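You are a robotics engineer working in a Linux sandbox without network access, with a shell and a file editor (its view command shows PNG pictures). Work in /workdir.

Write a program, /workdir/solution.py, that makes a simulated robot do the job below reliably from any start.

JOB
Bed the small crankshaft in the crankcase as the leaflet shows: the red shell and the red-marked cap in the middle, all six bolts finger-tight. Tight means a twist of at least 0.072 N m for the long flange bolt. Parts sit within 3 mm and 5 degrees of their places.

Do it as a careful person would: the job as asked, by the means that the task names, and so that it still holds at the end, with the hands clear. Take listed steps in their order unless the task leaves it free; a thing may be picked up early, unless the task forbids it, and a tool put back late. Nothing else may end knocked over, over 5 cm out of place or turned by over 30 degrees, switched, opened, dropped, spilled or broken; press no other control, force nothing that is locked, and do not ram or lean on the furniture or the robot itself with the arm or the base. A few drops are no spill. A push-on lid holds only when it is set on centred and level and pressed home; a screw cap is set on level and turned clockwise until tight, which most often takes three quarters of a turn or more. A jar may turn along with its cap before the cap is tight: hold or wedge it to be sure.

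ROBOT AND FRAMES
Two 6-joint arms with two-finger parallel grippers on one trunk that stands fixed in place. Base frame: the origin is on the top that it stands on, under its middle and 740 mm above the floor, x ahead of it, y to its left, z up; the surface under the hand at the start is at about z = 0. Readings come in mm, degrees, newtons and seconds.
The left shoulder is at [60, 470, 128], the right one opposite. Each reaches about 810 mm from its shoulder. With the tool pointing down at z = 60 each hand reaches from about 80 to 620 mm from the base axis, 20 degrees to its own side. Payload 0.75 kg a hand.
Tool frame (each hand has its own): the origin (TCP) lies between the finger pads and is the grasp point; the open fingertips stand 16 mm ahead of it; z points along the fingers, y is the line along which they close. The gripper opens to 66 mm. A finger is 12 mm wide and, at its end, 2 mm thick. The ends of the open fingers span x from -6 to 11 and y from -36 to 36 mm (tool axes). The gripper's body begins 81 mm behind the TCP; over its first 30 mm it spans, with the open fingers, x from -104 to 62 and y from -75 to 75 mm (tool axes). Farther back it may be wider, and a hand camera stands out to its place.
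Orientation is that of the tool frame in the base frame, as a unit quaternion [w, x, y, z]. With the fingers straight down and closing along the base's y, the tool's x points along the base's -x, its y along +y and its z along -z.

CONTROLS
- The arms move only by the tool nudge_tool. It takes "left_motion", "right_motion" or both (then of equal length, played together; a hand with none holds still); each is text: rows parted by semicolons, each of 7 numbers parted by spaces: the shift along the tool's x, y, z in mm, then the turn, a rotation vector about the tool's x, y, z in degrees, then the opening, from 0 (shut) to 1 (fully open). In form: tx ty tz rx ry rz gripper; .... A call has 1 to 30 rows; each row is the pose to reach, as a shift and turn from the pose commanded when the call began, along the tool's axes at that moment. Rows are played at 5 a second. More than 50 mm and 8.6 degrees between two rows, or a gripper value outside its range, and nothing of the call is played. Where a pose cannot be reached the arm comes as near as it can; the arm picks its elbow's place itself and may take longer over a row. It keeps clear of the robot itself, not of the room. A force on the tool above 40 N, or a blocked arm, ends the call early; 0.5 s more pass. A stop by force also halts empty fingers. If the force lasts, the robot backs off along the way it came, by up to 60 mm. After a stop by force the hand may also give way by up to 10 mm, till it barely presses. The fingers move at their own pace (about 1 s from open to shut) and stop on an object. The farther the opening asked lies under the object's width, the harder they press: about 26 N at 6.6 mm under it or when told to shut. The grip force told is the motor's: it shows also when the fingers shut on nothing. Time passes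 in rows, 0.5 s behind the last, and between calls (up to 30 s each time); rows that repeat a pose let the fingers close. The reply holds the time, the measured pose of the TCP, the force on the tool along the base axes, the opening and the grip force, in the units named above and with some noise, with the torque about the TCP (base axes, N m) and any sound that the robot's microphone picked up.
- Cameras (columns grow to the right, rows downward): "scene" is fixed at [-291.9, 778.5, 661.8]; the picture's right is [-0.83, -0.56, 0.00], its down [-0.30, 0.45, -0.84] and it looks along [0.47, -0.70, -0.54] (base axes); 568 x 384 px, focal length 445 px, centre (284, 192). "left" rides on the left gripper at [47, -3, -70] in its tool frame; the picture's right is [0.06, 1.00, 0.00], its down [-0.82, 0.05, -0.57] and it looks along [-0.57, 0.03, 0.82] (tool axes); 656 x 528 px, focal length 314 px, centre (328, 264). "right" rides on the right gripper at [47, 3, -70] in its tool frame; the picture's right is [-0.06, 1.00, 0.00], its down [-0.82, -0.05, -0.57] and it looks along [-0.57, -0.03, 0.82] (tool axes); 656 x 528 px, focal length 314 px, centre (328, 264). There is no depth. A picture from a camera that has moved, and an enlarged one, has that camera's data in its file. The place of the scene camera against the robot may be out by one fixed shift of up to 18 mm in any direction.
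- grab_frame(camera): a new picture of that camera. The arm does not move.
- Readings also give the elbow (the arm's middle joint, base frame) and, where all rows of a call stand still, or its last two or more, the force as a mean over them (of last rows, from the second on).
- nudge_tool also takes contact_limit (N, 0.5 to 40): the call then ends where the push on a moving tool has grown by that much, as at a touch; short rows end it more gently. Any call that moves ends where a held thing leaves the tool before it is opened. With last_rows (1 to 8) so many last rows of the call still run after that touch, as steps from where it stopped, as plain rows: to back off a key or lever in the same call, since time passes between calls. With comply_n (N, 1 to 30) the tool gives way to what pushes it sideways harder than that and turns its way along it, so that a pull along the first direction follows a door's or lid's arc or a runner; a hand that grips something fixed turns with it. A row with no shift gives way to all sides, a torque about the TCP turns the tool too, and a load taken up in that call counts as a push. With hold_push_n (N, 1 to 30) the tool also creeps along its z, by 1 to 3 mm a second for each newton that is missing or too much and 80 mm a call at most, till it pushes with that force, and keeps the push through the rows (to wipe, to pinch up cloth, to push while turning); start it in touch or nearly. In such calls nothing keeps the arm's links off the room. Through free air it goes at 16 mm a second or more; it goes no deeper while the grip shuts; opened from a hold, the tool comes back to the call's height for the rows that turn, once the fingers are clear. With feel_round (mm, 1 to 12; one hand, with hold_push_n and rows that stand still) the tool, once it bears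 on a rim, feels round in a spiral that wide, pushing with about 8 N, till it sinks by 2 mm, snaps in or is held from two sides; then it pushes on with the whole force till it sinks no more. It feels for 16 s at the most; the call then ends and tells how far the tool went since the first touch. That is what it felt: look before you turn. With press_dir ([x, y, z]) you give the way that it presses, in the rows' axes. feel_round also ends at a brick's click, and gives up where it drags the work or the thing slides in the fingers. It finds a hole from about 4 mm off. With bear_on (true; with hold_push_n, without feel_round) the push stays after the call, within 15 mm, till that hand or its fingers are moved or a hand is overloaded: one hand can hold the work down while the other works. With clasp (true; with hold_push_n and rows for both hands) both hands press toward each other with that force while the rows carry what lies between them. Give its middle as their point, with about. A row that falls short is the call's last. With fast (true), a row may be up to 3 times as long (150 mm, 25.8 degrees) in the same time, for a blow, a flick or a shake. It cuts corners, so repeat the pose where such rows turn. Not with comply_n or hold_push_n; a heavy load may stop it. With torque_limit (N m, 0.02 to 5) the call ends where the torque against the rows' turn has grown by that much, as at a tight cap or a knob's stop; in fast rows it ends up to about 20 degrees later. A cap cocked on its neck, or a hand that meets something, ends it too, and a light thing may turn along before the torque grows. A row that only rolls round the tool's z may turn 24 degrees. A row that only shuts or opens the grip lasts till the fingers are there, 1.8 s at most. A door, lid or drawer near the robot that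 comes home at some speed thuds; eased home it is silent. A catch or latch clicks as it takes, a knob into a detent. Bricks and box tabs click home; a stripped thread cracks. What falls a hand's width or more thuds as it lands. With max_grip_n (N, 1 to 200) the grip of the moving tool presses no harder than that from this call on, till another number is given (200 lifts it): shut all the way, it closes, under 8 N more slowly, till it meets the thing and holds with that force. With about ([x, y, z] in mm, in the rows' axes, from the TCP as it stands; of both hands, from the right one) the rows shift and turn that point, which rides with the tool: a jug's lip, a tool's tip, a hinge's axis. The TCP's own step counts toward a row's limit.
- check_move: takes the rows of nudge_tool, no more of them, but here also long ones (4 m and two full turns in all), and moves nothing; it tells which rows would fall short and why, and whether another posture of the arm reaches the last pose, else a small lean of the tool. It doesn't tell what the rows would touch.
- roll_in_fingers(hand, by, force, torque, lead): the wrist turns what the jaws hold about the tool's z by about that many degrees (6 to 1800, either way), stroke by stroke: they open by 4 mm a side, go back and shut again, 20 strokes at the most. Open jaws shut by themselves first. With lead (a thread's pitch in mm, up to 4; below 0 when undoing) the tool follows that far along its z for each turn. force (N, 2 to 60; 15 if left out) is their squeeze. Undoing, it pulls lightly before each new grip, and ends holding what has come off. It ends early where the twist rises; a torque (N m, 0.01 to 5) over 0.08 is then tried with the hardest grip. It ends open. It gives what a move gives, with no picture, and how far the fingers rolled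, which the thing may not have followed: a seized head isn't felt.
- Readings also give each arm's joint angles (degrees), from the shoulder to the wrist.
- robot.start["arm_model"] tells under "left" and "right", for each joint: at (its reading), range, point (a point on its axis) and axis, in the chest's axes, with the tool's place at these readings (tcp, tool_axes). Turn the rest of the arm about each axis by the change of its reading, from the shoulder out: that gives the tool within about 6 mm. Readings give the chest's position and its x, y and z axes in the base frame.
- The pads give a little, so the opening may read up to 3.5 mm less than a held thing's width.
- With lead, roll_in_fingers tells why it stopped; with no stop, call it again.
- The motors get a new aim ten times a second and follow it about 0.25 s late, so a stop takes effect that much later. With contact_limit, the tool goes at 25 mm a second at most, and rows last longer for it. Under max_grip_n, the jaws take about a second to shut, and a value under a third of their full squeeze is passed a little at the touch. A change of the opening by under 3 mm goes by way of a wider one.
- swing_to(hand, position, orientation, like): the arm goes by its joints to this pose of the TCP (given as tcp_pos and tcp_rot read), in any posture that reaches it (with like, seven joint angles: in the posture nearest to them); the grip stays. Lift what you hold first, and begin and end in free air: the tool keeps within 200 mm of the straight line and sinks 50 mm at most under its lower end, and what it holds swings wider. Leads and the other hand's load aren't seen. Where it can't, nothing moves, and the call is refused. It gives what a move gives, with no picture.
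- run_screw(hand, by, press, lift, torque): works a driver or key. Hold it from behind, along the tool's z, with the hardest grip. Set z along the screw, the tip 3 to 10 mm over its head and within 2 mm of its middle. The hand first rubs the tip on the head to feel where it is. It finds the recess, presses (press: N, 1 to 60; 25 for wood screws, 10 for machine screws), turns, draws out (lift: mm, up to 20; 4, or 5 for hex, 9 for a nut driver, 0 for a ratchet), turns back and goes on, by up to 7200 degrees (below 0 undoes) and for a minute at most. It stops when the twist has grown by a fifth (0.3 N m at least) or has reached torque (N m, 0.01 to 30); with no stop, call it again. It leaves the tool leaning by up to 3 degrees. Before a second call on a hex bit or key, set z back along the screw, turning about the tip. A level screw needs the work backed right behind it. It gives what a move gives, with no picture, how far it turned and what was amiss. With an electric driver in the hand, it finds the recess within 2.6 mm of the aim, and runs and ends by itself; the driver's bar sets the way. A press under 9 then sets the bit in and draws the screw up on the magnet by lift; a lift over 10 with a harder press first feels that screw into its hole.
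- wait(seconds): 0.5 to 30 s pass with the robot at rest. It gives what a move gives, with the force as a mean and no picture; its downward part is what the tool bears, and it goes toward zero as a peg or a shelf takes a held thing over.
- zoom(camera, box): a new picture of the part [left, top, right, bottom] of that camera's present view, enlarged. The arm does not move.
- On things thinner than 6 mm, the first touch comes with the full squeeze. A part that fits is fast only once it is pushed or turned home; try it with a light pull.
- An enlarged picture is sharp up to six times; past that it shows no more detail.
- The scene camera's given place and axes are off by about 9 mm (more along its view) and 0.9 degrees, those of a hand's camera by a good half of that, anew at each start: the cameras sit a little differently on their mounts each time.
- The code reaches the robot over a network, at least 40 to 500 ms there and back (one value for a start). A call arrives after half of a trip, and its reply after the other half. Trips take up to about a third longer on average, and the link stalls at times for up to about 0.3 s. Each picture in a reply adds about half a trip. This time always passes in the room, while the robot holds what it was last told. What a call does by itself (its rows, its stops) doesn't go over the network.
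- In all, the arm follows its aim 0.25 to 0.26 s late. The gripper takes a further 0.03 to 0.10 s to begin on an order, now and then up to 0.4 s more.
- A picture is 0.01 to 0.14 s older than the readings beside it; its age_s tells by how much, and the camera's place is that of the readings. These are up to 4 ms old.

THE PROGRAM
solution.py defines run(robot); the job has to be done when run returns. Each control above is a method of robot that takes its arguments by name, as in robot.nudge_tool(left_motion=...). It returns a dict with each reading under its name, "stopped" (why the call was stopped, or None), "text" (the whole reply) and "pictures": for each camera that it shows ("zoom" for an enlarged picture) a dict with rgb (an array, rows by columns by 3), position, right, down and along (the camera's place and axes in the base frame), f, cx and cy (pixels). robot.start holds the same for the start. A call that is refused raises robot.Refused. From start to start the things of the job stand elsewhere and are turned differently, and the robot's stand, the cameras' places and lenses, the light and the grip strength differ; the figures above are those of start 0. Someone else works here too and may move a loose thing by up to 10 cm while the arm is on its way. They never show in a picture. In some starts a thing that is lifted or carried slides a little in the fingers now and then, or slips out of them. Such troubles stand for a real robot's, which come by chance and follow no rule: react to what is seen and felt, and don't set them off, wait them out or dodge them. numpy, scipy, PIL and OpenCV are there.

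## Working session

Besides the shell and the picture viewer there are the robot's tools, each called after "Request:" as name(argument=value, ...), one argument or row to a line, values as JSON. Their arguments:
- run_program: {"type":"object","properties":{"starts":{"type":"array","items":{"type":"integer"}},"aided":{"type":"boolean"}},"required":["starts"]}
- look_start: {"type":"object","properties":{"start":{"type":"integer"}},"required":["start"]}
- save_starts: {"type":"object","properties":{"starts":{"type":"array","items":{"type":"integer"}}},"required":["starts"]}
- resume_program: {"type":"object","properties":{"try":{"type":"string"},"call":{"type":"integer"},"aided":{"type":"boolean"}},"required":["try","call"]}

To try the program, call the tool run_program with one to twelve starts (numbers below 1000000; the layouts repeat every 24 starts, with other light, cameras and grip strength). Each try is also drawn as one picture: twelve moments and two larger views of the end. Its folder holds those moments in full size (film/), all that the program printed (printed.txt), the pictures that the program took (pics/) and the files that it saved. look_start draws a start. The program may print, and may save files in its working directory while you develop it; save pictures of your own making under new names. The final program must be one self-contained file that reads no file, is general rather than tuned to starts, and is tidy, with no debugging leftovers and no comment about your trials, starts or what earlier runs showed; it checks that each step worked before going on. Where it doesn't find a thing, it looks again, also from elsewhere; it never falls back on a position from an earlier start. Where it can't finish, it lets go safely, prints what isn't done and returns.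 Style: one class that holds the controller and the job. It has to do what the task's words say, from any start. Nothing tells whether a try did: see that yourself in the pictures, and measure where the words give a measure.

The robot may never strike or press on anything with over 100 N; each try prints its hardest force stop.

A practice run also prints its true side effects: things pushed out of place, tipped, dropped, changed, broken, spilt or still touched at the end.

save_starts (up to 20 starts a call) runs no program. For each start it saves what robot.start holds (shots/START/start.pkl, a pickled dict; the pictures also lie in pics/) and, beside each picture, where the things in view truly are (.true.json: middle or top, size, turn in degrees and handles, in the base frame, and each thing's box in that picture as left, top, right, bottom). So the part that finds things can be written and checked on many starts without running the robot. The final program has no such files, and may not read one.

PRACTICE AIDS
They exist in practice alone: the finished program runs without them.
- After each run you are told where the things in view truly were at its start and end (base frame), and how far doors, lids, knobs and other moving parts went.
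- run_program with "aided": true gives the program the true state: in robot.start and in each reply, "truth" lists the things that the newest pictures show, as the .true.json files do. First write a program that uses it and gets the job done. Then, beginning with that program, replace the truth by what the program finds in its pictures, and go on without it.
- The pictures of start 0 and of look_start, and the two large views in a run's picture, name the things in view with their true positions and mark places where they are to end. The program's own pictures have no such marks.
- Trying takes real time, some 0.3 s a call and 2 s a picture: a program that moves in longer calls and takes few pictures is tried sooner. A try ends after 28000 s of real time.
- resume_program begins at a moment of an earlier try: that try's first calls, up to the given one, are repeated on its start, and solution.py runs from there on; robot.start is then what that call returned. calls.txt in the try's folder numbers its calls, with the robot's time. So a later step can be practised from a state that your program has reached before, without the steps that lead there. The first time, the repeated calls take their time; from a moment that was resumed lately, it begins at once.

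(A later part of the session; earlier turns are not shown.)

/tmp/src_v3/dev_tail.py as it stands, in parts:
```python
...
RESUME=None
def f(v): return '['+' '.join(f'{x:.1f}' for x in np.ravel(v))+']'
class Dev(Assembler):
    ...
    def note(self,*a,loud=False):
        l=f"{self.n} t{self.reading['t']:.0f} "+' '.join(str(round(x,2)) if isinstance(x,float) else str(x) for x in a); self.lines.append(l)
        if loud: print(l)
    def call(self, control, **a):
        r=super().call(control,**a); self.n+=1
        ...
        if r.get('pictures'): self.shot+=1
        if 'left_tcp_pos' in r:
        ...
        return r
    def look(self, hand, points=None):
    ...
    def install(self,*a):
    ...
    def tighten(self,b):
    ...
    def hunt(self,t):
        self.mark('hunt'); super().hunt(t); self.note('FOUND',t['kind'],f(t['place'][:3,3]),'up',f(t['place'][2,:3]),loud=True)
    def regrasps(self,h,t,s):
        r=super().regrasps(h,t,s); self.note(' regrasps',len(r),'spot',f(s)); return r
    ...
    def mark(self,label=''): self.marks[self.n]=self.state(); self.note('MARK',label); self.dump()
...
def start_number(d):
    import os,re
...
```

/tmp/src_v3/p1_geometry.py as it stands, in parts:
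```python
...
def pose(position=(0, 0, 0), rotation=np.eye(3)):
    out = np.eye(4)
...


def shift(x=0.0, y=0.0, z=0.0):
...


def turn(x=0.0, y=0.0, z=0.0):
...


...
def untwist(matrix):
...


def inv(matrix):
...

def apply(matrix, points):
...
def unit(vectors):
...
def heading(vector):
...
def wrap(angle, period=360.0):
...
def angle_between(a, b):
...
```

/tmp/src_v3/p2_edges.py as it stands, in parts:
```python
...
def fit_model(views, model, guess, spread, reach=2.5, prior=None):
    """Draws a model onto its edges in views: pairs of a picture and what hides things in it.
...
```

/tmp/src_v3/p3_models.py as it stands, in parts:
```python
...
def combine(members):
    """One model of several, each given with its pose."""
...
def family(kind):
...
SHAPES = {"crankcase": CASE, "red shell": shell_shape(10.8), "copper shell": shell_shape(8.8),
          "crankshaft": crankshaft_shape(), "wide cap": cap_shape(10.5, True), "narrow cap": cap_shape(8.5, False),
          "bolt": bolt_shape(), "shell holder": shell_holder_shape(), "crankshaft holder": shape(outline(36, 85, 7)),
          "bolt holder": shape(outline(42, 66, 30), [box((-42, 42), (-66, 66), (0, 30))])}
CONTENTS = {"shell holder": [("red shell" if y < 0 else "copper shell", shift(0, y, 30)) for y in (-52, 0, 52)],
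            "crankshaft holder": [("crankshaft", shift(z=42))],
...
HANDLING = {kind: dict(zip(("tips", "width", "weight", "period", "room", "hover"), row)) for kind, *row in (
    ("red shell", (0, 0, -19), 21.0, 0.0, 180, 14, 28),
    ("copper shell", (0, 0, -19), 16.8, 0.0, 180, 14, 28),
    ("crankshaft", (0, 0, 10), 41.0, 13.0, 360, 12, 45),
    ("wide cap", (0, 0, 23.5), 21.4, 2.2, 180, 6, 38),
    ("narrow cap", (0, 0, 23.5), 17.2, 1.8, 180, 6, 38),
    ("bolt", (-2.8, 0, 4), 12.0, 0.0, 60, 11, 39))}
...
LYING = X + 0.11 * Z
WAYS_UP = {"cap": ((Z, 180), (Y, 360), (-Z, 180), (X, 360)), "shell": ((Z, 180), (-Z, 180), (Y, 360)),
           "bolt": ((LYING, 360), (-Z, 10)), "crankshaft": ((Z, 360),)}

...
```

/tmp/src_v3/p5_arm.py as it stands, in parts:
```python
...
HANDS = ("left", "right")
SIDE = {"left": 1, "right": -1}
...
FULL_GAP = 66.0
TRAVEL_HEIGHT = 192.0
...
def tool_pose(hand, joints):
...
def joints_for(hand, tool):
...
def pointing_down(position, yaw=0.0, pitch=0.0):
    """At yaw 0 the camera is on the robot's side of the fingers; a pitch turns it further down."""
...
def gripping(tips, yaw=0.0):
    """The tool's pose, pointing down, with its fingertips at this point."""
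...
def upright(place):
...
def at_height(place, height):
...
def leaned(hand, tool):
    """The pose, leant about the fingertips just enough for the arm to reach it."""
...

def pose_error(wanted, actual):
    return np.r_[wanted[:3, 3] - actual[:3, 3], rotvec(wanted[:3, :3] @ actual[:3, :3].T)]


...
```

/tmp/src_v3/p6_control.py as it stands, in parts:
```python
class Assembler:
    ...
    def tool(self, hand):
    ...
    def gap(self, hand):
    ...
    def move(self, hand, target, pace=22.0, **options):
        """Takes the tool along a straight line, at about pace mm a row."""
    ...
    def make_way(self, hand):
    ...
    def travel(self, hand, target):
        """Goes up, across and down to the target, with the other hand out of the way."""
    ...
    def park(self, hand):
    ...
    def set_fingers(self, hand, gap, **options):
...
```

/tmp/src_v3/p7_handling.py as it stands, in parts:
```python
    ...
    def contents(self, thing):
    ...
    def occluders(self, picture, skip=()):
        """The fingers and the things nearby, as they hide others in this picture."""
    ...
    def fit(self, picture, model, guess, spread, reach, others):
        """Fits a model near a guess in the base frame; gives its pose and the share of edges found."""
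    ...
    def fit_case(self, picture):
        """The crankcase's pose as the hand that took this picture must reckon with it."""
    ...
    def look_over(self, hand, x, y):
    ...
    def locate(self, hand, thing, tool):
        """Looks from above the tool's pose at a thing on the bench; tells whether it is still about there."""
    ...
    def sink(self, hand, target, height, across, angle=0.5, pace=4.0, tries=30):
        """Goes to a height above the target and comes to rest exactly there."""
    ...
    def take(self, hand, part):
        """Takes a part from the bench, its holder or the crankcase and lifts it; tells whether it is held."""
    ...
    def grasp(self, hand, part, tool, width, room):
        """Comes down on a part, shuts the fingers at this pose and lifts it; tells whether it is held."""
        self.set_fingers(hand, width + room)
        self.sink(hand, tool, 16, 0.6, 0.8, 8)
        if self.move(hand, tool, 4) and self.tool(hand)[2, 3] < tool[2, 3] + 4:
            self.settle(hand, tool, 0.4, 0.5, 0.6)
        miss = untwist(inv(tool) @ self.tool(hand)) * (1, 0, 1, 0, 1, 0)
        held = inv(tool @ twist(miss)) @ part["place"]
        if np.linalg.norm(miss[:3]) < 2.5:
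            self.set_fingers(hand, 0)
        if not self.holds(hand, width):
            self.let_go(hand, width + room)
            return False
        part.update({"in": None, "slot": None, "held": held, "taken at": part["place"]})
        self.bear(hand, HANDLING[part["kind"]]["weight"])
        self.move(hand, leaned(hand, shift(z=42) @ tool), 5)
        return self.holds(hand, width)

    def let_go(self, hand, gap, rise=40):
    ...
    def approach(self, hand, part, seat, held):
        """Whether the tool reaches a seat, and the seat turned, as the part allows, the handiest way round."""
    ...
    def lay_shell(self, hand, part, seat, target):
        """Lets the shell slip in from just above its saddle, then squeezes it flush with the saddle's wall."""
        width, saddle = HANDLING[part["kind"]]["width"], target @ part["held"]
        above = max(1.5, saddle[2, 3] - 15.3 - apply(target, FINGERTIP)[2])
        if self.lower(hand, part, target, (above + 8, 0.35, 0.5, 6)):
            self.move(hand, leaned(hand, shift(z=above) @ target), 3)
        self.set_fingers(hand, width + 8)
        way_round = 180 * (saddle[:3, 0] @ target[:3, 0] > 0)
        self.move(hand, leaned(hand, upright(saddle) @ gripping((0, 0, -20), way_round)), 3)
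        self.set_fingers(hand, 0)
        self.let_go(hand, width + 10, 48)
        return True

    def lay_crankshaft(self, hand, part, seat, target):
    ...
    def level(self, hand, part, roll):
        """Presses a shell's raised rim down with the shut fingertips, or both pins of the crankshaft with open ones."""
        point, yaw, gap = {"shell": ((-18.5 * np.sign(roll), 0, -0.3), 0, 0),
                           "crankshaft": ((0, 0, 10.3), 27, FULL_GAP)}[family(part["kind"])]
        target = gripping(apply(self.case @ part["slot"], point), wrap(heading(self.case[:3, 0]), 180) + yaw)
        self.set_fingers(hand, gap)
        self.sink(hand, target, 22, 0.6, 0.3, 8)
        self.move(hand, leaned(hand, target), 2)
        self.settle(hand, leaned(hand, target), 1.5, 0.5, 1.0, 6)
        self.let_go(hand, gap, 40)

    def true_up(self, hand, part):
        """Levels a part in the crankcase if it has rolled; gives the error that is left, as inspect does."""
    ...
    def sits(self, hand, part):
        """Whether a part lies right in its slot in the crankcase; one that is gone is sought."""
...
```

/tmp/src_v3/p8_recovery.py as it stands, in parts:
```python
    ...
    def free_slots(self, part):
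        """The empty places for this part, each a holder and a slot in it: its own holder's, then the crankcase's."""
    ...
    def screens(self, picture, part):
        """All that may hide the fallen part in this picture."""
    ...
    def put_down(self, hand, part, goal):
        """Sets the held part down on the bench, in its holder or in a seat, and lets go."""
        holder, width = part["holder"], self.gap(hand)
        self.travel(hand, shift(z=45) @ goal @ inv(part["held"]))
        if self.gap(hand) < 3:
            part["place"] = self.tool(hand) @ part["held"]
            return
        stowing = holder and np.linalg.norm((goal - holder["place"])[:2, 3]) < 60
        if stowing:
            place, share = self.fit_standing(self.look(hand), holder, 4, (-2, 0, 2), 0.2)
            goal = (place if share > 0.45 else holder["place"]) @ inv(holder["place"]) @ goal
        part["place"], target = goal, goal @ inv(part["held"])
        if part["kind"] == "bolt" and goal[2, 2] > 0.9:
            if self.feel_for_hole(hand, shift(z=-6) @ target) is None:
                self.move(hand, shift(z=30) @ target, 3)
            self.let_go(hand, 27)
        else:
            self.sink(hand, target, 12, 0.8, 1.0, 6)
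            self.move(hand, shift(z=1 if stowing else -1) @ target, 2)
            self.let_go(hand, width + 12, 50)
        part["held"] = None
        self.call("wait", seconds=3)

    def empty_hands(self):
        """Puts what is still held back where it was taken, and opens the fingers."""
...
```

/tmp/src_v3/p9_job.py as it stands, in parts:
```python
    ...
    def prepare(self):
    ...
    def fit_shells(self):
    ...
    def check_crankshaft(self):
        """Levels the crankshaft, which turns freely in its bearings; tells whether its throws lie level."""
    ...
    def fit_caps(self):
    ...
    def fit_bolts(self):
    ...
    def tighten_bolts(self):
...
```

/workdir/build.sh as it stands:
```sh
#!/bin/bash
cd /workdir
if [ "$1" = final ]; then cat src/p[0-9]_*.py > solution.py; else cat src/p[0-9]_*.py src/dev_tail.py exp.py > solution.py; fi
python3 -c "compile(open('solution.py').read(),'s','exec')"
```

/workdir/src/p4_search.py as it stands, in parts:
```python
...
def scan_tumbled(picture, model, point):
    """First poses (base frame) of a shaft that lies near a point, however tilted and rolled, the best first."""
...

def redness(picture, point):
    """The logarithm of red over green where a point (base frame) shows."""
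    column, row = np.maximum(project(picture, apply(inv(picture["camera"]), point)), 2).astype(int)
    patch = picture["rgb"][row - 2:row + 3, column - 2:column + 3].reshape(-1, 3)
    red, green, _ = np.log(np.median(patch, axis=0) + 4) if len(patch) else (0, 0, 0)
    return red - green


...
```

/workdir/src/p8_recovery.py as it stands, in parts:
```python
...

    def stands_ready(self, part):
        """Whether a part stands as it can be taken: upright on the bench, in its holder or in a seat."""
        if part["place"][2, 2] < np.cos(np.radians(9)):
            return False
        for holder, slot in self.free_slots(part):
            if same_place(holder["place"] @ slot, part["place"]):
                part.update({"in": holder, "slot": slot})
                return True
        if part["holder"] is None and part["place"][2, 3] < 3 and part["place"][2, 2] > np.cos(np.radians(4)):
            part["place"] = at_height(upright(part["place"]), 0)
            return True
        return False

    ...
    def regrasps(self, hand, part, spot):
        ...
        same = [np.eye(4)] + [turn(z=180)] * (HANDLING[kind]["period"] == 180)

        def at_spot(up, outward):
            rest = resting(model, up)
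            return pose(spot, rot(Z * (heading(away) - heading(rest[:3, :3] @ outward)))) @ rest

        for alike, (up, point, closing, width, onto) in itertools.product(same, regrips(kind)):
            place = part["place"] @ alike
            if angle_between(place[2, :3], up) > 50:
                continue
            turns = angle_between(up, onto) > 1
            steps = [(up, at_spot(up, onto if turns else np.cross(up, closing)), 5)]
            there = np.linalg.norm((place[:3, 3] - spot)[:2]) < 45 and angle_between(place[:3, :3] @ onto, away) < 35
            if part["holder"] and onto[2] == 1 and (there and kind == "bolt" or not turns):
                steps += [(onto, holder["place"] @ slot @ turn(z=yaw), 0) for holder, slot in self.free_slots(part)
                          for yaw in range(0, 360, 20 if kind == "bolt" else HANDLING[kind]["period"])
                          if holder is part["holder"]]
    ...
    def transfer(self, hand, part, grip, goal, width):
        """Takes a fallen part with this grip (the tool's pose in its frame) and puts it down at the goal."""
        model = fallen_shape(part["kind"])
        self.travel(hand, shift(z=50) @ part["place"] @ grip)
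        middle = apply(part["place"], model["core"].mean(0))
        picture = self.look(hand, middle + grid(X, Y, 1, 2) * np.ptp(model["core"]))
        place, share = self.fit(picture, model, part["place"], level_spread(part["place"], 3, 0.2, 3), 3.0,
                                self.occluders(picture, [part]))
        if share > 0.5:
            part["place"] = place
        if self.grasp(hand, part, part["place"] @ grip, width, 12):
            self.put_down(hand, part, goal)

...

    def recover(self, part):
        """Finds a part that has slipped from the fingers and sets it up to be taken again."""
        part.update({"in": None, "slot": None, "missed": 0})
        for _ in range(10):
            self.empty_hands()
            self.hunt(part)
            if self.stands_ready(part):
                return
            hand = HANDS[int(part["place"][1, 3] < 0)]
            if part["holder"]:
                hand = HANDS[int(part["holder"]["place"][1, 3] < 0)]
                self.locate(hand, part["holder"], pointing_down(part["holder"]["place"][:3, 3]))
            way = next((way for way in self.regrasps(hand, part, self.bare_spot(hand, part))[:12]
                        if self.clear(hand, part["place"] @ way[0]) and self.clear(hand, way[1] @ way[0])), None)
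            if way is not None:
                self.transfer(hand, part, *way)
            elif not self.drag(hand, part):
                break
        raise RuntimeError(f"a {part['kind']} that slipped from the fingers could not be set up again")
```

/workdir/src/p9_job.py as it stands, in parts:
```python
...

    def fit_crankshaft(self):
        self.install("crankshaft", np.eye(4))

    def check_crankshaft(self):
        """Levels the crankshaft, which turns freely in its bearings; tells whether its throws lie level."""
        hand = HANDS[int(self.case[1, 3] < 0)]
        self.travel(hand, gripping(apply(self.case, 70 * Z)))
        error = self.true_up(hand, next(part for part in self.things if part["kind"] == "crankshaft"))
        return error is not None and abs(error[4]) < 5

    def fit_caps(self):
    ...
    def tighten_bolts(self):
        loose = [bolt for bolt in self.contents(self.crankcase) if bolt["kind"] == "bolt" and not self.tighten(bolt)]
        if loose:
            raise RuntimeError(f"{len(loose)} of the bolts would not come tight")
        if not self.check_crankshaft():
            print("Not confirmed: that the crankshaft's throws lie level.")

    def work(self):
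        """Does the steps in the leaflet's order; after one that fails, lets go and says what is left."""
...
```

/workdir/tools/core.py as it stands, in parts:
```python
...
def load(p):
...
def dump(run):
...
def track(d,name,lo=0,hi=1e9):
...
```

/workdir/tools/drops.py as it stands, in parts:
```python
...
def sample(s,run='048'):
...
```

```bash
cd /workdir && python3 - <<'E'
def sub(p,a,b):
    s=open('src/'+p).read(); assert s.count(a)==1,(p,a,s.count(a)); open('src/'+p,'w').write(s.replace(a,b))
# models
sub('p3_models.py','''CONTENTS = {''','''SHAPES["inverted crankshaft"] = combine([(SHAPES["crankshaft"], turn(y=180))])
CONTENTS = {''')
sub('p3_models.py','''    ("crankshaft", (0, 0, 10), 41.0, 13.0, 360, 12, 45),
''','''    ("crankshaft", (0, 0, 10), 41.0, 13.0, 360, 12, 45),
    ("inverted crankshaft", (0, 0, 10), 41.0, 13.0, 360, 12, 45),
''')
sub('p3_models.py','''"bolt": ((LYING, 360), (-Z, 10)), "crankshaft": ((Z, 360),)}''','''"bolt": ((LYING, 360), (-Z, 10))}''')
# search
sub('p4_search.py','''def redness(''','''def fit_tumbled(views, model, starts):
    """The best share of edges and pose (base frame) of a shaft along one of the starts, whatever its end and roll."""
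    camera = views[0][0]["camera"]

    def best(places):
        fits = [fit_model(views, model, place, (6, 6, 6, 6, 15, 6), 3.5) for place in places]
        return max(((share * min(1.0, count / 1000), place) for place, share, count in fits), key=lambda fit: fit[0])

    share, place = best([inv(camera) @ start for start in starts])
    for _ in range(2):
        share, place = best([place @ turn(z=end) @ turn(y=roll) for end in (0, 180) for roll in range(0, 360, 30)])
    return share, camera @ place


def redness(''')
sub('p5_arm.py','''def pose_error(''','''def backed_off(tool, distance):
    """The pose, raised as steeply as the fingers can slide off what lies between them."""
    return pose(distance * unit(Z - tool[2, 1] * tool[:3, 1])) @ tool


def pose_error(''')
# handling
sub('p7_handling.py','self.sink(hand, tool, 16, 0.6, 0.8, 8)','self.sink(hand, backed_off(tool, 16), 0, 0.6, 0.8, 8)')
sub('p7_handling.py','''        self.set_fingers(hand, width + 8)
        way_round = 180 * (saddle[:3, 0] @ target[:3, 0] > 0)
        self.move(hand, leaned(hand, upright(saddle) @ gripping((0, 0, -20), way_round)), 3)
        self.set_fingers(hand, 0)
        self.let_go(hand, width + 10, 48)
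        return True
''','''        self.squeeze_flush(hand, saddle, width, 8)
        return True

    def squeeze_flush(self, hand, saddle, width, room):
        """Shuts the fingers on a saddle's wall and the shell in it, then draws them out."""
        self.set_fingers(hand, width + room)
        way_round = 180 * (saddle[:3, 0] @ self.tool(hand)[:3, 0] > 0)
        self.move(hand, leaned(hand, upright(saddle) @ gripping((0, 0, -20), way_round)), 3)
        self.set_fingers(hand, 0)
        self.let_go(hand, width + 10, 48)
''')
sub('p7_handling.py','''"crankshaft": ((0, 0, 10.3), 27, FULL_GAP)}[family(part["kind"])]
''','''"crankshaft": ((0, 0, 10.3), -27 if "inverted" in part["kind"] else 27, FULL_GAP)
                           }[family(part["kind"])]
''')
# recovery
sub('p8_recovery.py','''    def stands_ready(self, part):''','''    def hunt_crankshaft(self, part):
        """Seeks the crankshaft where it was last, then along its way, and notes its pose and which way up it is."""
        model, home, case = SHAPES["crankshaft"], part["holder"]["place"][:3, 3], self.case[:3, 3]
        hand, last = HANDS[int(home[1] < 0)], part["place"][:3, 3]
        way = [case + share * (home - case) + ahead * X for ahead in (0, 90, -90) for share in (0, 0.33, 0.67, 1)]
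        for point in sorted([last] + way, key=lambda point: np.linalg.norm((point - last)[:2])):
            x = np.clip(point[0] - 50, 120 - abs(point[1]) / 2, 250)
            pictures = [self.look_over(hand, x, point[1] + aside) for aside in (-45, 45)]
            views = [(picture, [picture["fingers"]] + self.screens(picture, part)) for picture in pictures]
            slots = [holder["place"] @ slot for holder, slot in self.free_slots(part)]
            for starts in itertools.chain([slots], (scan_tumbled(picture, model, point) for picture in pictures)):
                share, place = fit_tumbled(views, model, starts)
                if share > 0.54:
                    inverted = place[2, 2] < 0
                    part.update(kind="inverted crankshaft" if inverted else "crankshaft",
                                place=place @ turn(y=180 * inverted))
                    return
        raise RuntimeError("the crankshaft slipped from the fingers and was not found again")

    def stands_ready(self, part):''')
sub('p8_recovery.py','''            if angle_between(place[2, :3], up) > 50:''','''            if angle_between(place[2, :3], up) > 50 and family(kind) != "crankshaft":''')
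sub('p8_recovery.py','self.travel(hand, shift(z=50) @ part["place"] @ grip)','self.travel(hand, backed_off(part["place"] @ grip, 50))')
sub('p8_recovery.py','''    def recover(self, part):
        """Finds a part that has slipped from the fingers and sets it up to be taken again."""
        part.update({"in": None, "slot": None, "missed": 0})
        for _ in range(10):
            self.empty_hands()
            self.hunt(part)
            if self.stands_ready(part):
                return
            hand = HANDS[int(part["place"][1, 3] < 0)]
            if part["holder"]:
                hand = HANDS[int(part["holder"]["place"][1, 3] < 0)]
                self.locate(hand, part["holder"], pointing_down(part["holder"]["place"][:3, 3]))
''','''    def reseat_shells(self):
        """Puts the shells right again, which a falling crankshaft may have knocked."""
        for shell in self.contents(self.crankcase):
            hand, seat = HANDS[int(shell["holder"]["place"][1, 3] < 0)], shell["slot"]
            self.travel(hand, gripping(apply(self.case @ seat, 20 * Z)))
            saddle = self.fit_case(self.look(hand)) @ seat
            self.sink(hand, gripping(saddle[:3, 3], wrap(heading(saddle[:3, 0]), 180)), 5, 0.6, 0.8)
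            self.squeeze_flush(hand, saddle, HANDLING[shell["kind"]]["width"], 22)
            if not self.sits(hand, shell) and shell["in"] is not self.crankcase:
                self.install(shell["kind"], seat)

    def recover(self, part):
        """Finds a part that has slipped from the fingers and sets it up to be taken again."""
        holder, heavy = part["holder"], family(part["kind"]) == "crankshaft"
        part.update({"in": None, "slot": None, "missed": 0})
        for attempt in range(10):
            self.empty_hands()
            (self.hunt_crankshaft if heavy else self.hunt)(part)
            if self.stands_ready(part):
                if heavy and attempt and part["in"] is holder:
                    self.reseat_shells()
                return
            hand = HANDS[int((holder or part)["place"][1, 3] < 0)]
            if holder:
                before = holder["place"]
                self.locate(hand, holder, pointing_down(before[:3, 3]))
                # An empty holder looks the same from both ends.
                if before[:3, 0] @ holder["place"][:3, 0] < 0 and not self.contents(holder):
                    holder["place"] = holder["place"] @ turn(z=180)
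''')
# job
sub('p9_job.py','''        """Levels the crankshaft, which turns freely in its bearings; tells whether its throws lie level."""
        hand = HANDS[int(self.case[1, 3] < 0)]
        self.travel(hand, gripping(apply(self.case, 70 * Z)))
        error = self.true_up(hand, next(part for part in self.things if part["kind"] == "crankshaft"))
        return error is not None and abs(error[4]) < 5
''','''        """Levels the crankshaft, which turns freely in its bearings; tells whether it lies level, keyway up."""
        hand = HANDS[int(self.case[1, 3] < 0)]
        self.travel(hand, gripping(apply(self.case, 70 * Z)))
        error = self.true_up(hand, self.crankshaft())
        return error is not None and abs(error[4]) < 5 and self.crankshaft()["kind"] == "crankshaft"

    def turn_keyway_up(self):
        """Turns the crankshaft in its closed bearings by its nose, in strokes of the leaning hand."""
        shaft, nose = self.crankshaft(), self.case @ shift(y=96)
        hand, shaft["kind"] = HANDS[int(nose[1, 3] < 0)], "crankshaft"
        grip = inv(nose) @ gripping(apply(nose, -4 * Z), wrap(heading(nose[:3, 0]), 180) - 90 * SIDE[hand])
        for _ in range(3):
            self.travel(hand, gripping(apply(self.case, 70 * Z)))
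            picture = self.look(hand)
            seat, others = self.fit_case(picture), self.occluders(picture, [shaft])
            fits = [self.fit(picture, SHAPES["crankshaft"], seat @ turn(y=roll), (0.5, 1, 0.5, 0.3, 8, 0.3), 1.5, others)
                    for roll in range(0, 360, 15)]
            place, share = max(fits, key=lambda fit: fit[1])
            roll = untwist(inv(seat) @ place)[4]
            if share < 0.48 or abs(roll) < 12:
                return
            strokes = int(abs(roll) / 46) + 1
            leans = 12 * np.sign(nose[0, 0]) + roll / strokes * np.linspace(0.5, -0.5, 4)
            first, *rest = (nose @ turn(y=lean) @ grip for lean in leans)
            self.travel(hand, backed_off(first, 50))
            for _ in range(strokes):
                self.set_fingers(hand, 36)
                self.sink(hand, first, 0, 0.7, 1.0, 4, 8)
                self.set_fingers(hand, 0)
                all(self.move(hand, tool, 2) for tool in rest)
            self.set_fingers(hand, 36)
            self.move(hand, nose @ grip, 4)
            self.let_go(hand, 36, 50)
''')
sub('p9_job.py','''    def fit_crankshaft(self):''','''    def crankshaft(self):
        return next(part for part in self.things if family(part["kind"]) == "crankshaft")

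    def fit_crankshaft(self):''')
sub('p9_job.py','''        if not self.check_crankshaft():
            print("Not confirmed: that the crankshaft's throws lie level.")''','''        if not self.check_crankshaft():
            self.turn_keyway_up()
            if not self.check_crankshaft():
                print("Not confirmed: that the crankshaft lies level with its keyway up.")''')
sub('dev_tail.py','''    def regrasps(self''','''    def hunt_crankshaft(self,t):
        self.mark('hunt crank'); n=self.n; super().hunt_crankshaft(t); self.note('FOUND',t['kind'],f(t['place'][:3,3]),'up',f(t['place'][2,:3]),self.n-n,loud=True)
    def reseat_shells(self):
        self.mark('reseat'); return super().reseat_shells()
    def turn_keyway_up(self):
        self.mark('keyway'); self.note('KEYWAY',loud=True); return super().turn_keyway_up()
    def regrasps(self''')
E
cp -r src /tmp/src_v4a
cat > /tmp/t2.py <<'E'
import sys; sys.path.insert(0,'/workdir/tools')
from drops import *
G=pickle.load(open('/tmp/drops.pkl','rb')); m=SHAPES['crankshaft']
for s in eval(sys.argv[1]):
    A,part,pics,tr=sample(s); last=[l for l in open(f'/workdir/runs/048_start{s}/notes.txt') if 'DROP' in l][0].split('[')[1].split(']')[0].split(); last=np.array(last,float)
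    views=[(q,[q['fingers']]+A.screens(q,part)) for q in pics[:2]]; out=[]; t=time.time()
    for starts in itertools.chain([[h['place']@sl for h,sl in A.free_slots(part)]],(scan_tumbled(p,m,last) for p in pics[:2])):
        sh,P=fit_tumbled(views,m,starts); e=untwist(inv(G[s])@P)
        out.append(f"{sh:.2f}{'*' if np.linalg.norm(e[:3])<3 and np.linalg.norm(e[3:])<5 else ''}/{fit_model(views,m,inv(pics[0]['camera'])@P,[1]*6,1.)[2]}")
    print(s,round(time.time()-t),*out,flush=True)
E
(OMP_NUM_THREADS=1 python3 /tmp/t2.py "(0,1,2,3,4)" > /tmp/o1 & OMP_NUM_THREADS=1 python3 /tmp/t2.py "(5,6,7,9)" > /tmp/o2; wait); cat /tmp/o1 /tmp/o2; sed -n '/^def level_spread/,/^$/p;/^def untwist/,/^$/p' src/p[12]*.py
```

```text
0 93 0.27/1598 0.70*/1945 0.35/1038
1 104 0.26/1720 0.61*/2411 0.61*/2411
2 110 0.25/1956 0.64*/1983 0.64*/1983
3 90 0.24/1513 0.66*/2308 0.66*/2308
4 91 0.25/1151 0.63*/2507 0.30/1630
5 79 0.25/1109 0.66*/2020 0.66*/2020
6 77 0.19/960 0.68*/1942 0.68*/1942
7 87 0.24/1560 0.66*/2126 0.65*/2127
9 85 0.25/1267 0.63*/2564 0.63*/2564
def untwist(matrix):
    return np.r_[matrix[:3, 3], rotvec(matrix)]

def level_spread(place, across, height, yaw):
    """The spread, in its own frame, of a model that may shift and turn on a level surface."""
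    axes = np.abs(place[:3, :3].T)
    return np.r_[axes @ (across, across, height), axes @ (0.3, 0.3, yaw)]
```

```bash
cd /workdir && sed -i 's/if share > 0.54:/if share > 0.52:/' src/p8_recovery.py && grep -H "MARK dropped" runs/048_start*/notes.txt | cut -d/ -f2- | tr '\n' ';'; grep "MARK tighten" runs/046_start127/notes.txt | tail -1; cat > exp_res.py <<'E'
_run=run
def run(robot):
    global RESUME
    for name,label in TRIALS:
        for l in open(f'/workdir/runs/{name}/notes.txt'):
            if 'MARK '+label in l and abs(float(l.split()[1][1:])-robot.start['t'])<1.6 and robot.start['t']>5: RESUME=(name,int(l.split()[0]))
    _run(robot)
E
cat exp_res.py > exp.py; cat >> exp.py <<'E'
TRIALS=[('048_start6','dropped'),('046_start127','tighten')]
def experiment(d):
    global untwist
    if RESUME[0].startswith('048'):
        part=d.crankshaft(); d.recover(part); d.install(part['kind'],np.eye(4)); return
    d.tighten([b for b in d.contents(d.crankcase) if b['kind']=='bolt'][-1])
    keep=SHAPES['crankshaft']; SHAPES['crankshaft']=SHAPES['inverted crankshaft']
    d.turn_keyway_up(); d.note('checked',d.check_crankshaft(),loud=True)
    SHAPES['crankshaft']=keep; d.crankshaft()['kind']='inverted crankshaft'
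    d.note('checked',d.check_crankshaft(),loud=True); d.turn_keyway_up(); d.note('checked',d.check_crankshaft(),loud=True)
E
./build.sh
```

```text
048_start0/notes.txt:309 t563 MARK dropped;048_start1/notes.txt:254 t441 MARK dropped;048_start2/notes.txt:262 t558 MARK dropped;048_start3/notes.txt:235 t515 MARK dropped;048_start4/notes.txt:308 t510 MARK dropped;048_start5/notes.txt:260 t491 MARK dropped;048_start6/notes.txt:246 t444 MARK dropped;048_start7/notes.txt:297 t479 MARK dropped;048_start9/notes.txt:334 t541 MARK dropped;1473 t2243 MARK tighten
```

Request:
resume_program(
  try="048_start6",
  call=246,
  aided=true,
)

```text
start 6: the program ran to its end; ended at 970 s after 236 calls; force stops 1, the hardest at 40 N; side effects: none; picture: runs/049_start6/film.png
truly, at the start (base frame, mm): small crankshaft middle [195.0, 285.0, 42.0], turned -78.0 degrees; copper bearing shell middle [19.0, 243.0, 21.0], turned -61.0 degrees; narrow main cap middle [184.0, -198.0, 14.0], turned -62.0 degrees; red bearing shell middle [70.0, 153.0, 21.0], turned -61.0 degrees; wide main cap middle [272.0, -191.0, 14.0], turned -93.0 degrees; copper bearing shell middle [44.0, 198.0, 21.0], turned -61.0 degrees; narrow main cap middle [204.0, -271.0, 14.0], turned -110.0 degrees; long flange bolt middle [36.0, -202.0, 29.0], turned -111.0 degrees; long flange bolt middle [19.0, -245.0, 29.0], turned -111.0 degrees; long flange bolt middle [62.0, -262.0, 29.0], turned -111.0 degrees; long flange bolt middle [2.0, -288.0, 29.0], turned -111.0 degrees; long flange bolt middle [45.0, -305.0, 29.0], turned -111.0 degrees; crankshaft holder middle [197.0, 275.0, 19.0], turned -78.0 degrees; leaflet middle [477.0, -72.0, 133.0], turned -76.0 degrees; long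 bolt holder middle [41.0, -254.0, 15.0], turned -111.0 degrees; grey bench bin middle [590.0, 450.0, 38.0], turned -94.0 degrees
truly, at the end (base frame, mm): small crankshaft middle [160.0, -11.0, 72.0], turned -90.0 degrees; copper bearing shell middle [160.0, -86.0, 63.0], turned -90.0 degrees; narrow main cap middle [184.0, -198.0, 14.0], turned -62.0 degrees; red bearing shell middle [160.0, -20.0, 63.0], turned -90.0 degrees; wide main cap middle [272.0, -191.0, 14.0], turned -93.0 degrees; copper bearing shell middle [160.0, 46.0, 63.0], turned -90.0 degrees; narrow main cap middle [204.0, -271.0, 14.0], turned -110.0 degrees; long flange bolt middle [36.0, -202.0, 29.0], turned -111.0 degrees; long flange bolt middle [19.0, -245.0, 29.0], turned -111.0 degrees; long flange bolt middle [62.0, -262.0, 29.0], turned -111.0 degrees; long flange bolt middle [2.0, -288.0, 29.0], turned -111.0 degrees; long flange bolt middle [45.0, -305.0, 29.0], turned -111.0 degrees; long bolt holder middle [41.0, -254.0, 15.0], turned -111.0 degrees; shell holder middle [45.0, 197.0, 12.0], turned -61.0 degrees; leaflet middle [477.0, -72.0, 133.0], turned -76.0 degrees; crankshaft holder middle [212.0, 273.0, 19.0], turned -75.0 degrees
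276 t600 FOUND inverted crankshaft [153.3 119.5 52.2] up [0.5 -0.4 0.8] 30
307 t682  standing crankshaft holder 0.38 [1.0 0.8 0.1 -0.0 0.0 0.2] at [201.4 275.8 0.8]
308 t685 >> row 9 (left hand): the held thing left the tool; the commanded pose is now 
323 t721 FOUND inverted crankshaft [206.2 272.6 42.8] up [0.2 -0.0 1.0] 8
414 t877  held inverted crankshaft 0.83 [1.0 -0.0 0.7 -0.5 -9.8 0.2]
419 t885 >> row 3 (left hand): the force on the tool passed its limit at 40 N (the read
461 t939 LEVEL inverted crankshaft -2.62
real 670 cpu 330 MB 193
```

```bash
cd /workdir
grep -v "settle True" runs/049_start6/notes.txt | cut -c1-150 | head -70; python3 - <<'E'
import sys; sys.path.insert(0,'/workdir/tools')
from core import *
d=dump('049_start6/'); print([p['n'] for p in d['pics']]); track(d,'crankshaft',246,470)
E
```

```text
246 t444 MARK hunt crank
276 t600 FOUND inverted crankshaft [153.3 119.5 52.2] up [0.5 -0.4 0.8] 30
279 t635  standing crankshaft holder 1.0 [8.6 -2.1 1.3 0.0 -0.1 5.8] at [200.7 274.7 1.3]
282 t640  regrasps 4 spot [290.0 460.0 0.0]
284 t640 TRANSFER left lean 29 to [200.7 274.7 42.6] up [0.0 0.0 1.0]
302 t673  grasp True 40.9
307 t682  standing crankshaft holder 0.38 [1.0 0.8 0.1 -0.0 0.0 0.2] at [201.4 275.8 0.8]
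308 t685 >> row 9 (left hand): the held thing left the tool; the commanded pose is now 
310 t689  let go at [50.8 290.0 -13.5] gap 0.4 F [0.2, 0.4, 2.0]
315 t704 MARK hunt crank
323 t721 FOUND inverted crankshaft [206.2 272.6 42.8] up [0.2 -0.0 1.0] 8
323 t721 MARK reseat
327 t740  case [0.5 -0.3 0.6 -0.1 0.0 0.0]
337 t756  let go at [0.9 0.2 -23.2] gap 21.8 F [0.5, -4.7, 0.0]
343 t765  case [0.6 -0.4 0.7 -0.1 0.0 0.0]
343 t765 INSPECT red shell [0.0 0.0 0.0] 0.89 [-0.1 0.2 -0.1 -0.0 -0.0 0.1]
348 t773  case [1.1 0.1 0.6 -0.2 0.0 0.1]
356 t786  let go at [1.0 66.6 -21.0] gap 18.1 F [-0.2, 1.6, -0.6]
362 t795  case [1.1 -0.1 0.4 -0.0 -0.0 0.1]
362 t795 INSPECT copper shell [0.0 66.0 0.0] 0.95 [-0.1 -0.0 -0.0 0.0 -0.7 0.0]
367 t803  case [0.4 -0.7 0.8 0.1 0.0 -0.1]
384 t828  let go at [1.0 -66.4 -21.9] gap 17.8 F [2.6, -13.9, 1.7]
390 t837  case [0.3 -0.9 0.8 0.0 0.0 -0.1]
390 t837 INSPECT copper shell [0.0 -66.0 0.0] 0.95 [-0.1 0.1 -0.0 -0.0 -0.6 0.0]
390 t837 MARK install inverted crankshaft
390 t837 TAKE left inverted crankshaft [206.2 272.6 42.8]
395 t846  standing crankshaft holder 0.67 [5.6 -4.5 -0.1 -0.1 0.1 -2.9] at [207.4 272.3 0.5]
399 t851  standing inverted crankshaft 0.67 [0.7 0.9 0.1 -0.2 -0.0 0.1] at [207.9 273.3 42.3]
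409 t868  grasp True 41.2
409 t868 taken inverted crankshaft True 41.2
414 t877  held inverted crankshaft 0.83 [1.0 -0.0 0.7 -0.5 -9.8 0.2]
414 t877  case [0.0 -0.5 0.4 -0.1 -0.1 -0.1]
419 t885 >> row 3 (left hand): the force on the tool passed its limit at 40 N (the read
420 t886   settle False 5 [1.7 0.0 10.9 -1.1 0.1 0.3] z 130.14
423 t889  held inverted crankshaft 0.85 [-0.0 0.0 -0.0 -0.0 -0.1 -0.0]
423 t889  case [0.4 -0.7 1.1 -0.1 -0.1 0.1]
455 t931  let go at [1.1 -0.9 10.2] gap 41.2 F [1.9, -5.8, -13.9]
461 t939  case [0.0 -0.6 1.0 -0.1 -0.1 0.0]
461 t939 INSPECT inverted crankshaft [0.0 0.0 0.0] 0.71 [0.1 -0.5 -0.1 -0.2 -2.6 -0.1]
461 t939 LEVEL inverted crankshaft -2.62
476 t962   settle False 6 [-0.1 -0.2 -2.4 0.1 -0.0 -0.1] z 98.3
476 t962  let go at [0.1 0.1 12.7] gap 66.0 F [1.7, -7.2, 3.4]
482 t970  case [-0.1 -0.3 0.7 -0.1 0.1 -0.0]
482 t970 INSPECT inverted crankshaft [0.0 0.0 0.0] 0.73 [0.1 -0.6 -0.3 -0.2 -1.4 -0.1]
[249, 252, 255, 258, 261, 264, 267, 270, 273, 276, 279, 282, 289, 307, 320, 323, 327, 343, 348, 362, 367, 390, 395, 399, 414, 423, 461, 482]
247 crankshaft (156, 127, 49) -88 141
247 crankshaft (206, 275, 19) -72 0
301 crankshaft (155, 128, 49) -87 142
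302 crankshaft (158, 129, 90) -87 142
303 crankshaft (158, 133, 167) -86 143
304 crankshaft (207, 285, 163) -72 179
305 crankshaft (203, 285, 85) -73 179
306 crankshaft (203, 284, 85) -73 179
308 crankshaft (202, 287, 42) -70 177
308 crankshaft (206, 276, 19) -70 0
310 crankshaft (202, 287, 42) -70 178
310 crankshaft (206, 276, 18) -70 0
312 crankshaft (205, 279, 42) -70 178
312 crankshaft (209, 268, 18) -70 0
313 crankshaft (210, 282, 42) -75 170
313 crankshaft (212, 273, 19) -75 0
409 crankshaft (212, 280, 87) -75 170
410 crankshaft (213, 280, 168) -75 169
411 crankshaft (159, -11, 165) -90 170
412 crankshaft (162, -10, 114) -90 170
415 crankshaft (165, -12, 102) -90 179
416 crankshaft (160, -12, 99) -90 179
417 crankshaft (163, -10, 100) -90 179
418 crankshaft (162, -8, 100) -90 179
419 crankshaft (158, -9, 94) -90 179
420 crankshaft (158, -10, 94) -90 179
421 crankshaft (162, -11, 78) -90 179
422 crankshaft (162, -10, 79) -90 179
424 crankshaft (161, -11, 77) -90 179
427 crankshaft (161, -10, 78) -90 179
429 crankshaft (159, -11, 78) -90 179
430 crankshaft (160, -11, 78) -90 179
431 crankshaft (161, -11, 78) -90 179
434 crankshaft (160, -10, 76) -90 179
435 crankshaft (160, -11, 76) -90 179
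436 crankshaft (161, -11, 76) -90 179
437 crankshaft (160, -11, 77) -90 179
439 crankshaft (160, -10, 74) -90 179
441 crankshaft (160, -10, 72) -90 179
442 crankshaft (160, -10, 73) -90 179
444 crankshaft (160, -10, 75) -90 179
446 crankshaft (160, -11, 73) -90 179
447 crankshaft (161, -11, 73) -90 179
452 crankshaft (161, -10, 74) -90 179
453 crankshaft (160, -11, 75) -90 179
455 crankshaft (160, -11, 72) -90 179
470 crankshaft (160, -11, 72) -90 180
```

```bash
cd /workdir && python3 - <<'E'
def sub(p,a,b):
    s=open('src/'+p).read(); assert s.count(a)==1,(p,a,s.count(a)); open('src/'+p,'w').write(s.replace(a,b))
sub('p8_recovery.py','''        holder, width = part["holder"], self.gap(hand)
''','''        holder = part["holder"]
''')
sub('p8_recovery.py','''            self.move(hand, shift(z=1 if stowing else -1) @ target, 2)
            self.let_go(hand, width + 12, 50)''','''            if self.gap(hand) > 3:
                self.move(hand, shift(z=1 if stowing else -1) @ target, 2)
            self.let_go(hand, self.gap(hand) + 12, 50)''')
sub('p8_recovery.py','''        for point in sorted([last] + way, key=lambda point: np.linalg.norm((point - last)[:2])):''','''        for point in [last] + way:''')
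sub('p8_recovery.py','''        hand, last = HANDS[int(home[1] < 0)], part["place"][:3, 3]
''','''        hand = HANDS[int(home[1] < 0)]
''')
sub('p8_recovery.py','for point in [last] + way:','for point in [part["place"][:3, 3]] + way:')
E
cat > exp_drop.py <<'E'
def drop(d,dist):
    part=d.crankshaft(); hand=HANDS[int(part['place'][1,3]<0)]
    d.mark('crank')
    for _ in range(4):
        if d.take(hand,part): break
        if part['held'] is not None: d.recover(part)
    d.make_way(hand)
    seat=d.approach(hand,part,np.eye(4),part['held'])[1]
    a=at_height(d.tool(hand),TRAVEL_HEIGHT); b=at_height(d.case@seat@inv(part['held']),TRAVEL_HEIGHT)
    L=np.linalg.norm((b-a)[:2,3]); s=max(0,1-(dist+12)/L)
    d.move(hand,leaned(hand,a))
    ja,jb=joints_for(hand,a),joints_for(hand,b); m=tool_pose(hand,ja+s*(jb-ja)); m[:3,3]=a[:3,3]+s*(b-a)[:3,3]
    d.move(hand,m)
    d.opening[hand]=50/66; d.load[hand]=0.0
    d.move(hand,pose(25*unit((b-a)[:3,3]))@m,12); d.call('wait',seconds=2)
    d.note('DROP',dist,round(L),f(m[:3,3]),loud=True)
    part['place']=d.tool(hand)@part['held']; part['held']=None; d.set_fingers(hand,66)
    d.mark('dropped')
def experiment(d):
    if not RESUME:
        d.prepare(); d.fit_shells()
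        drop(d,[10,35,60,80,100,120,140,165,190,230][start_number(d)%10])
    part=d.crankshaft(); d.recover(part)
    if part['in'] is not d.crankcase or not d.sits('left',part): d.install(part['kind'],np.eye(4))
    d.mark('laid')
    if 'inv' in part['kind']: d.fit_caps(); d.fit_bolts(); d.tighten_bolts(); d.park('left'); d.park('right')
    print('END')
E
cp exp_drop.py exp.py; ./build.sh; python3 -c "
import json; print(sorted(map(int,json.load(open('tools/starts.json'))))[-5:])"
```

```text
[59, 60, 61, 62, 63]
```

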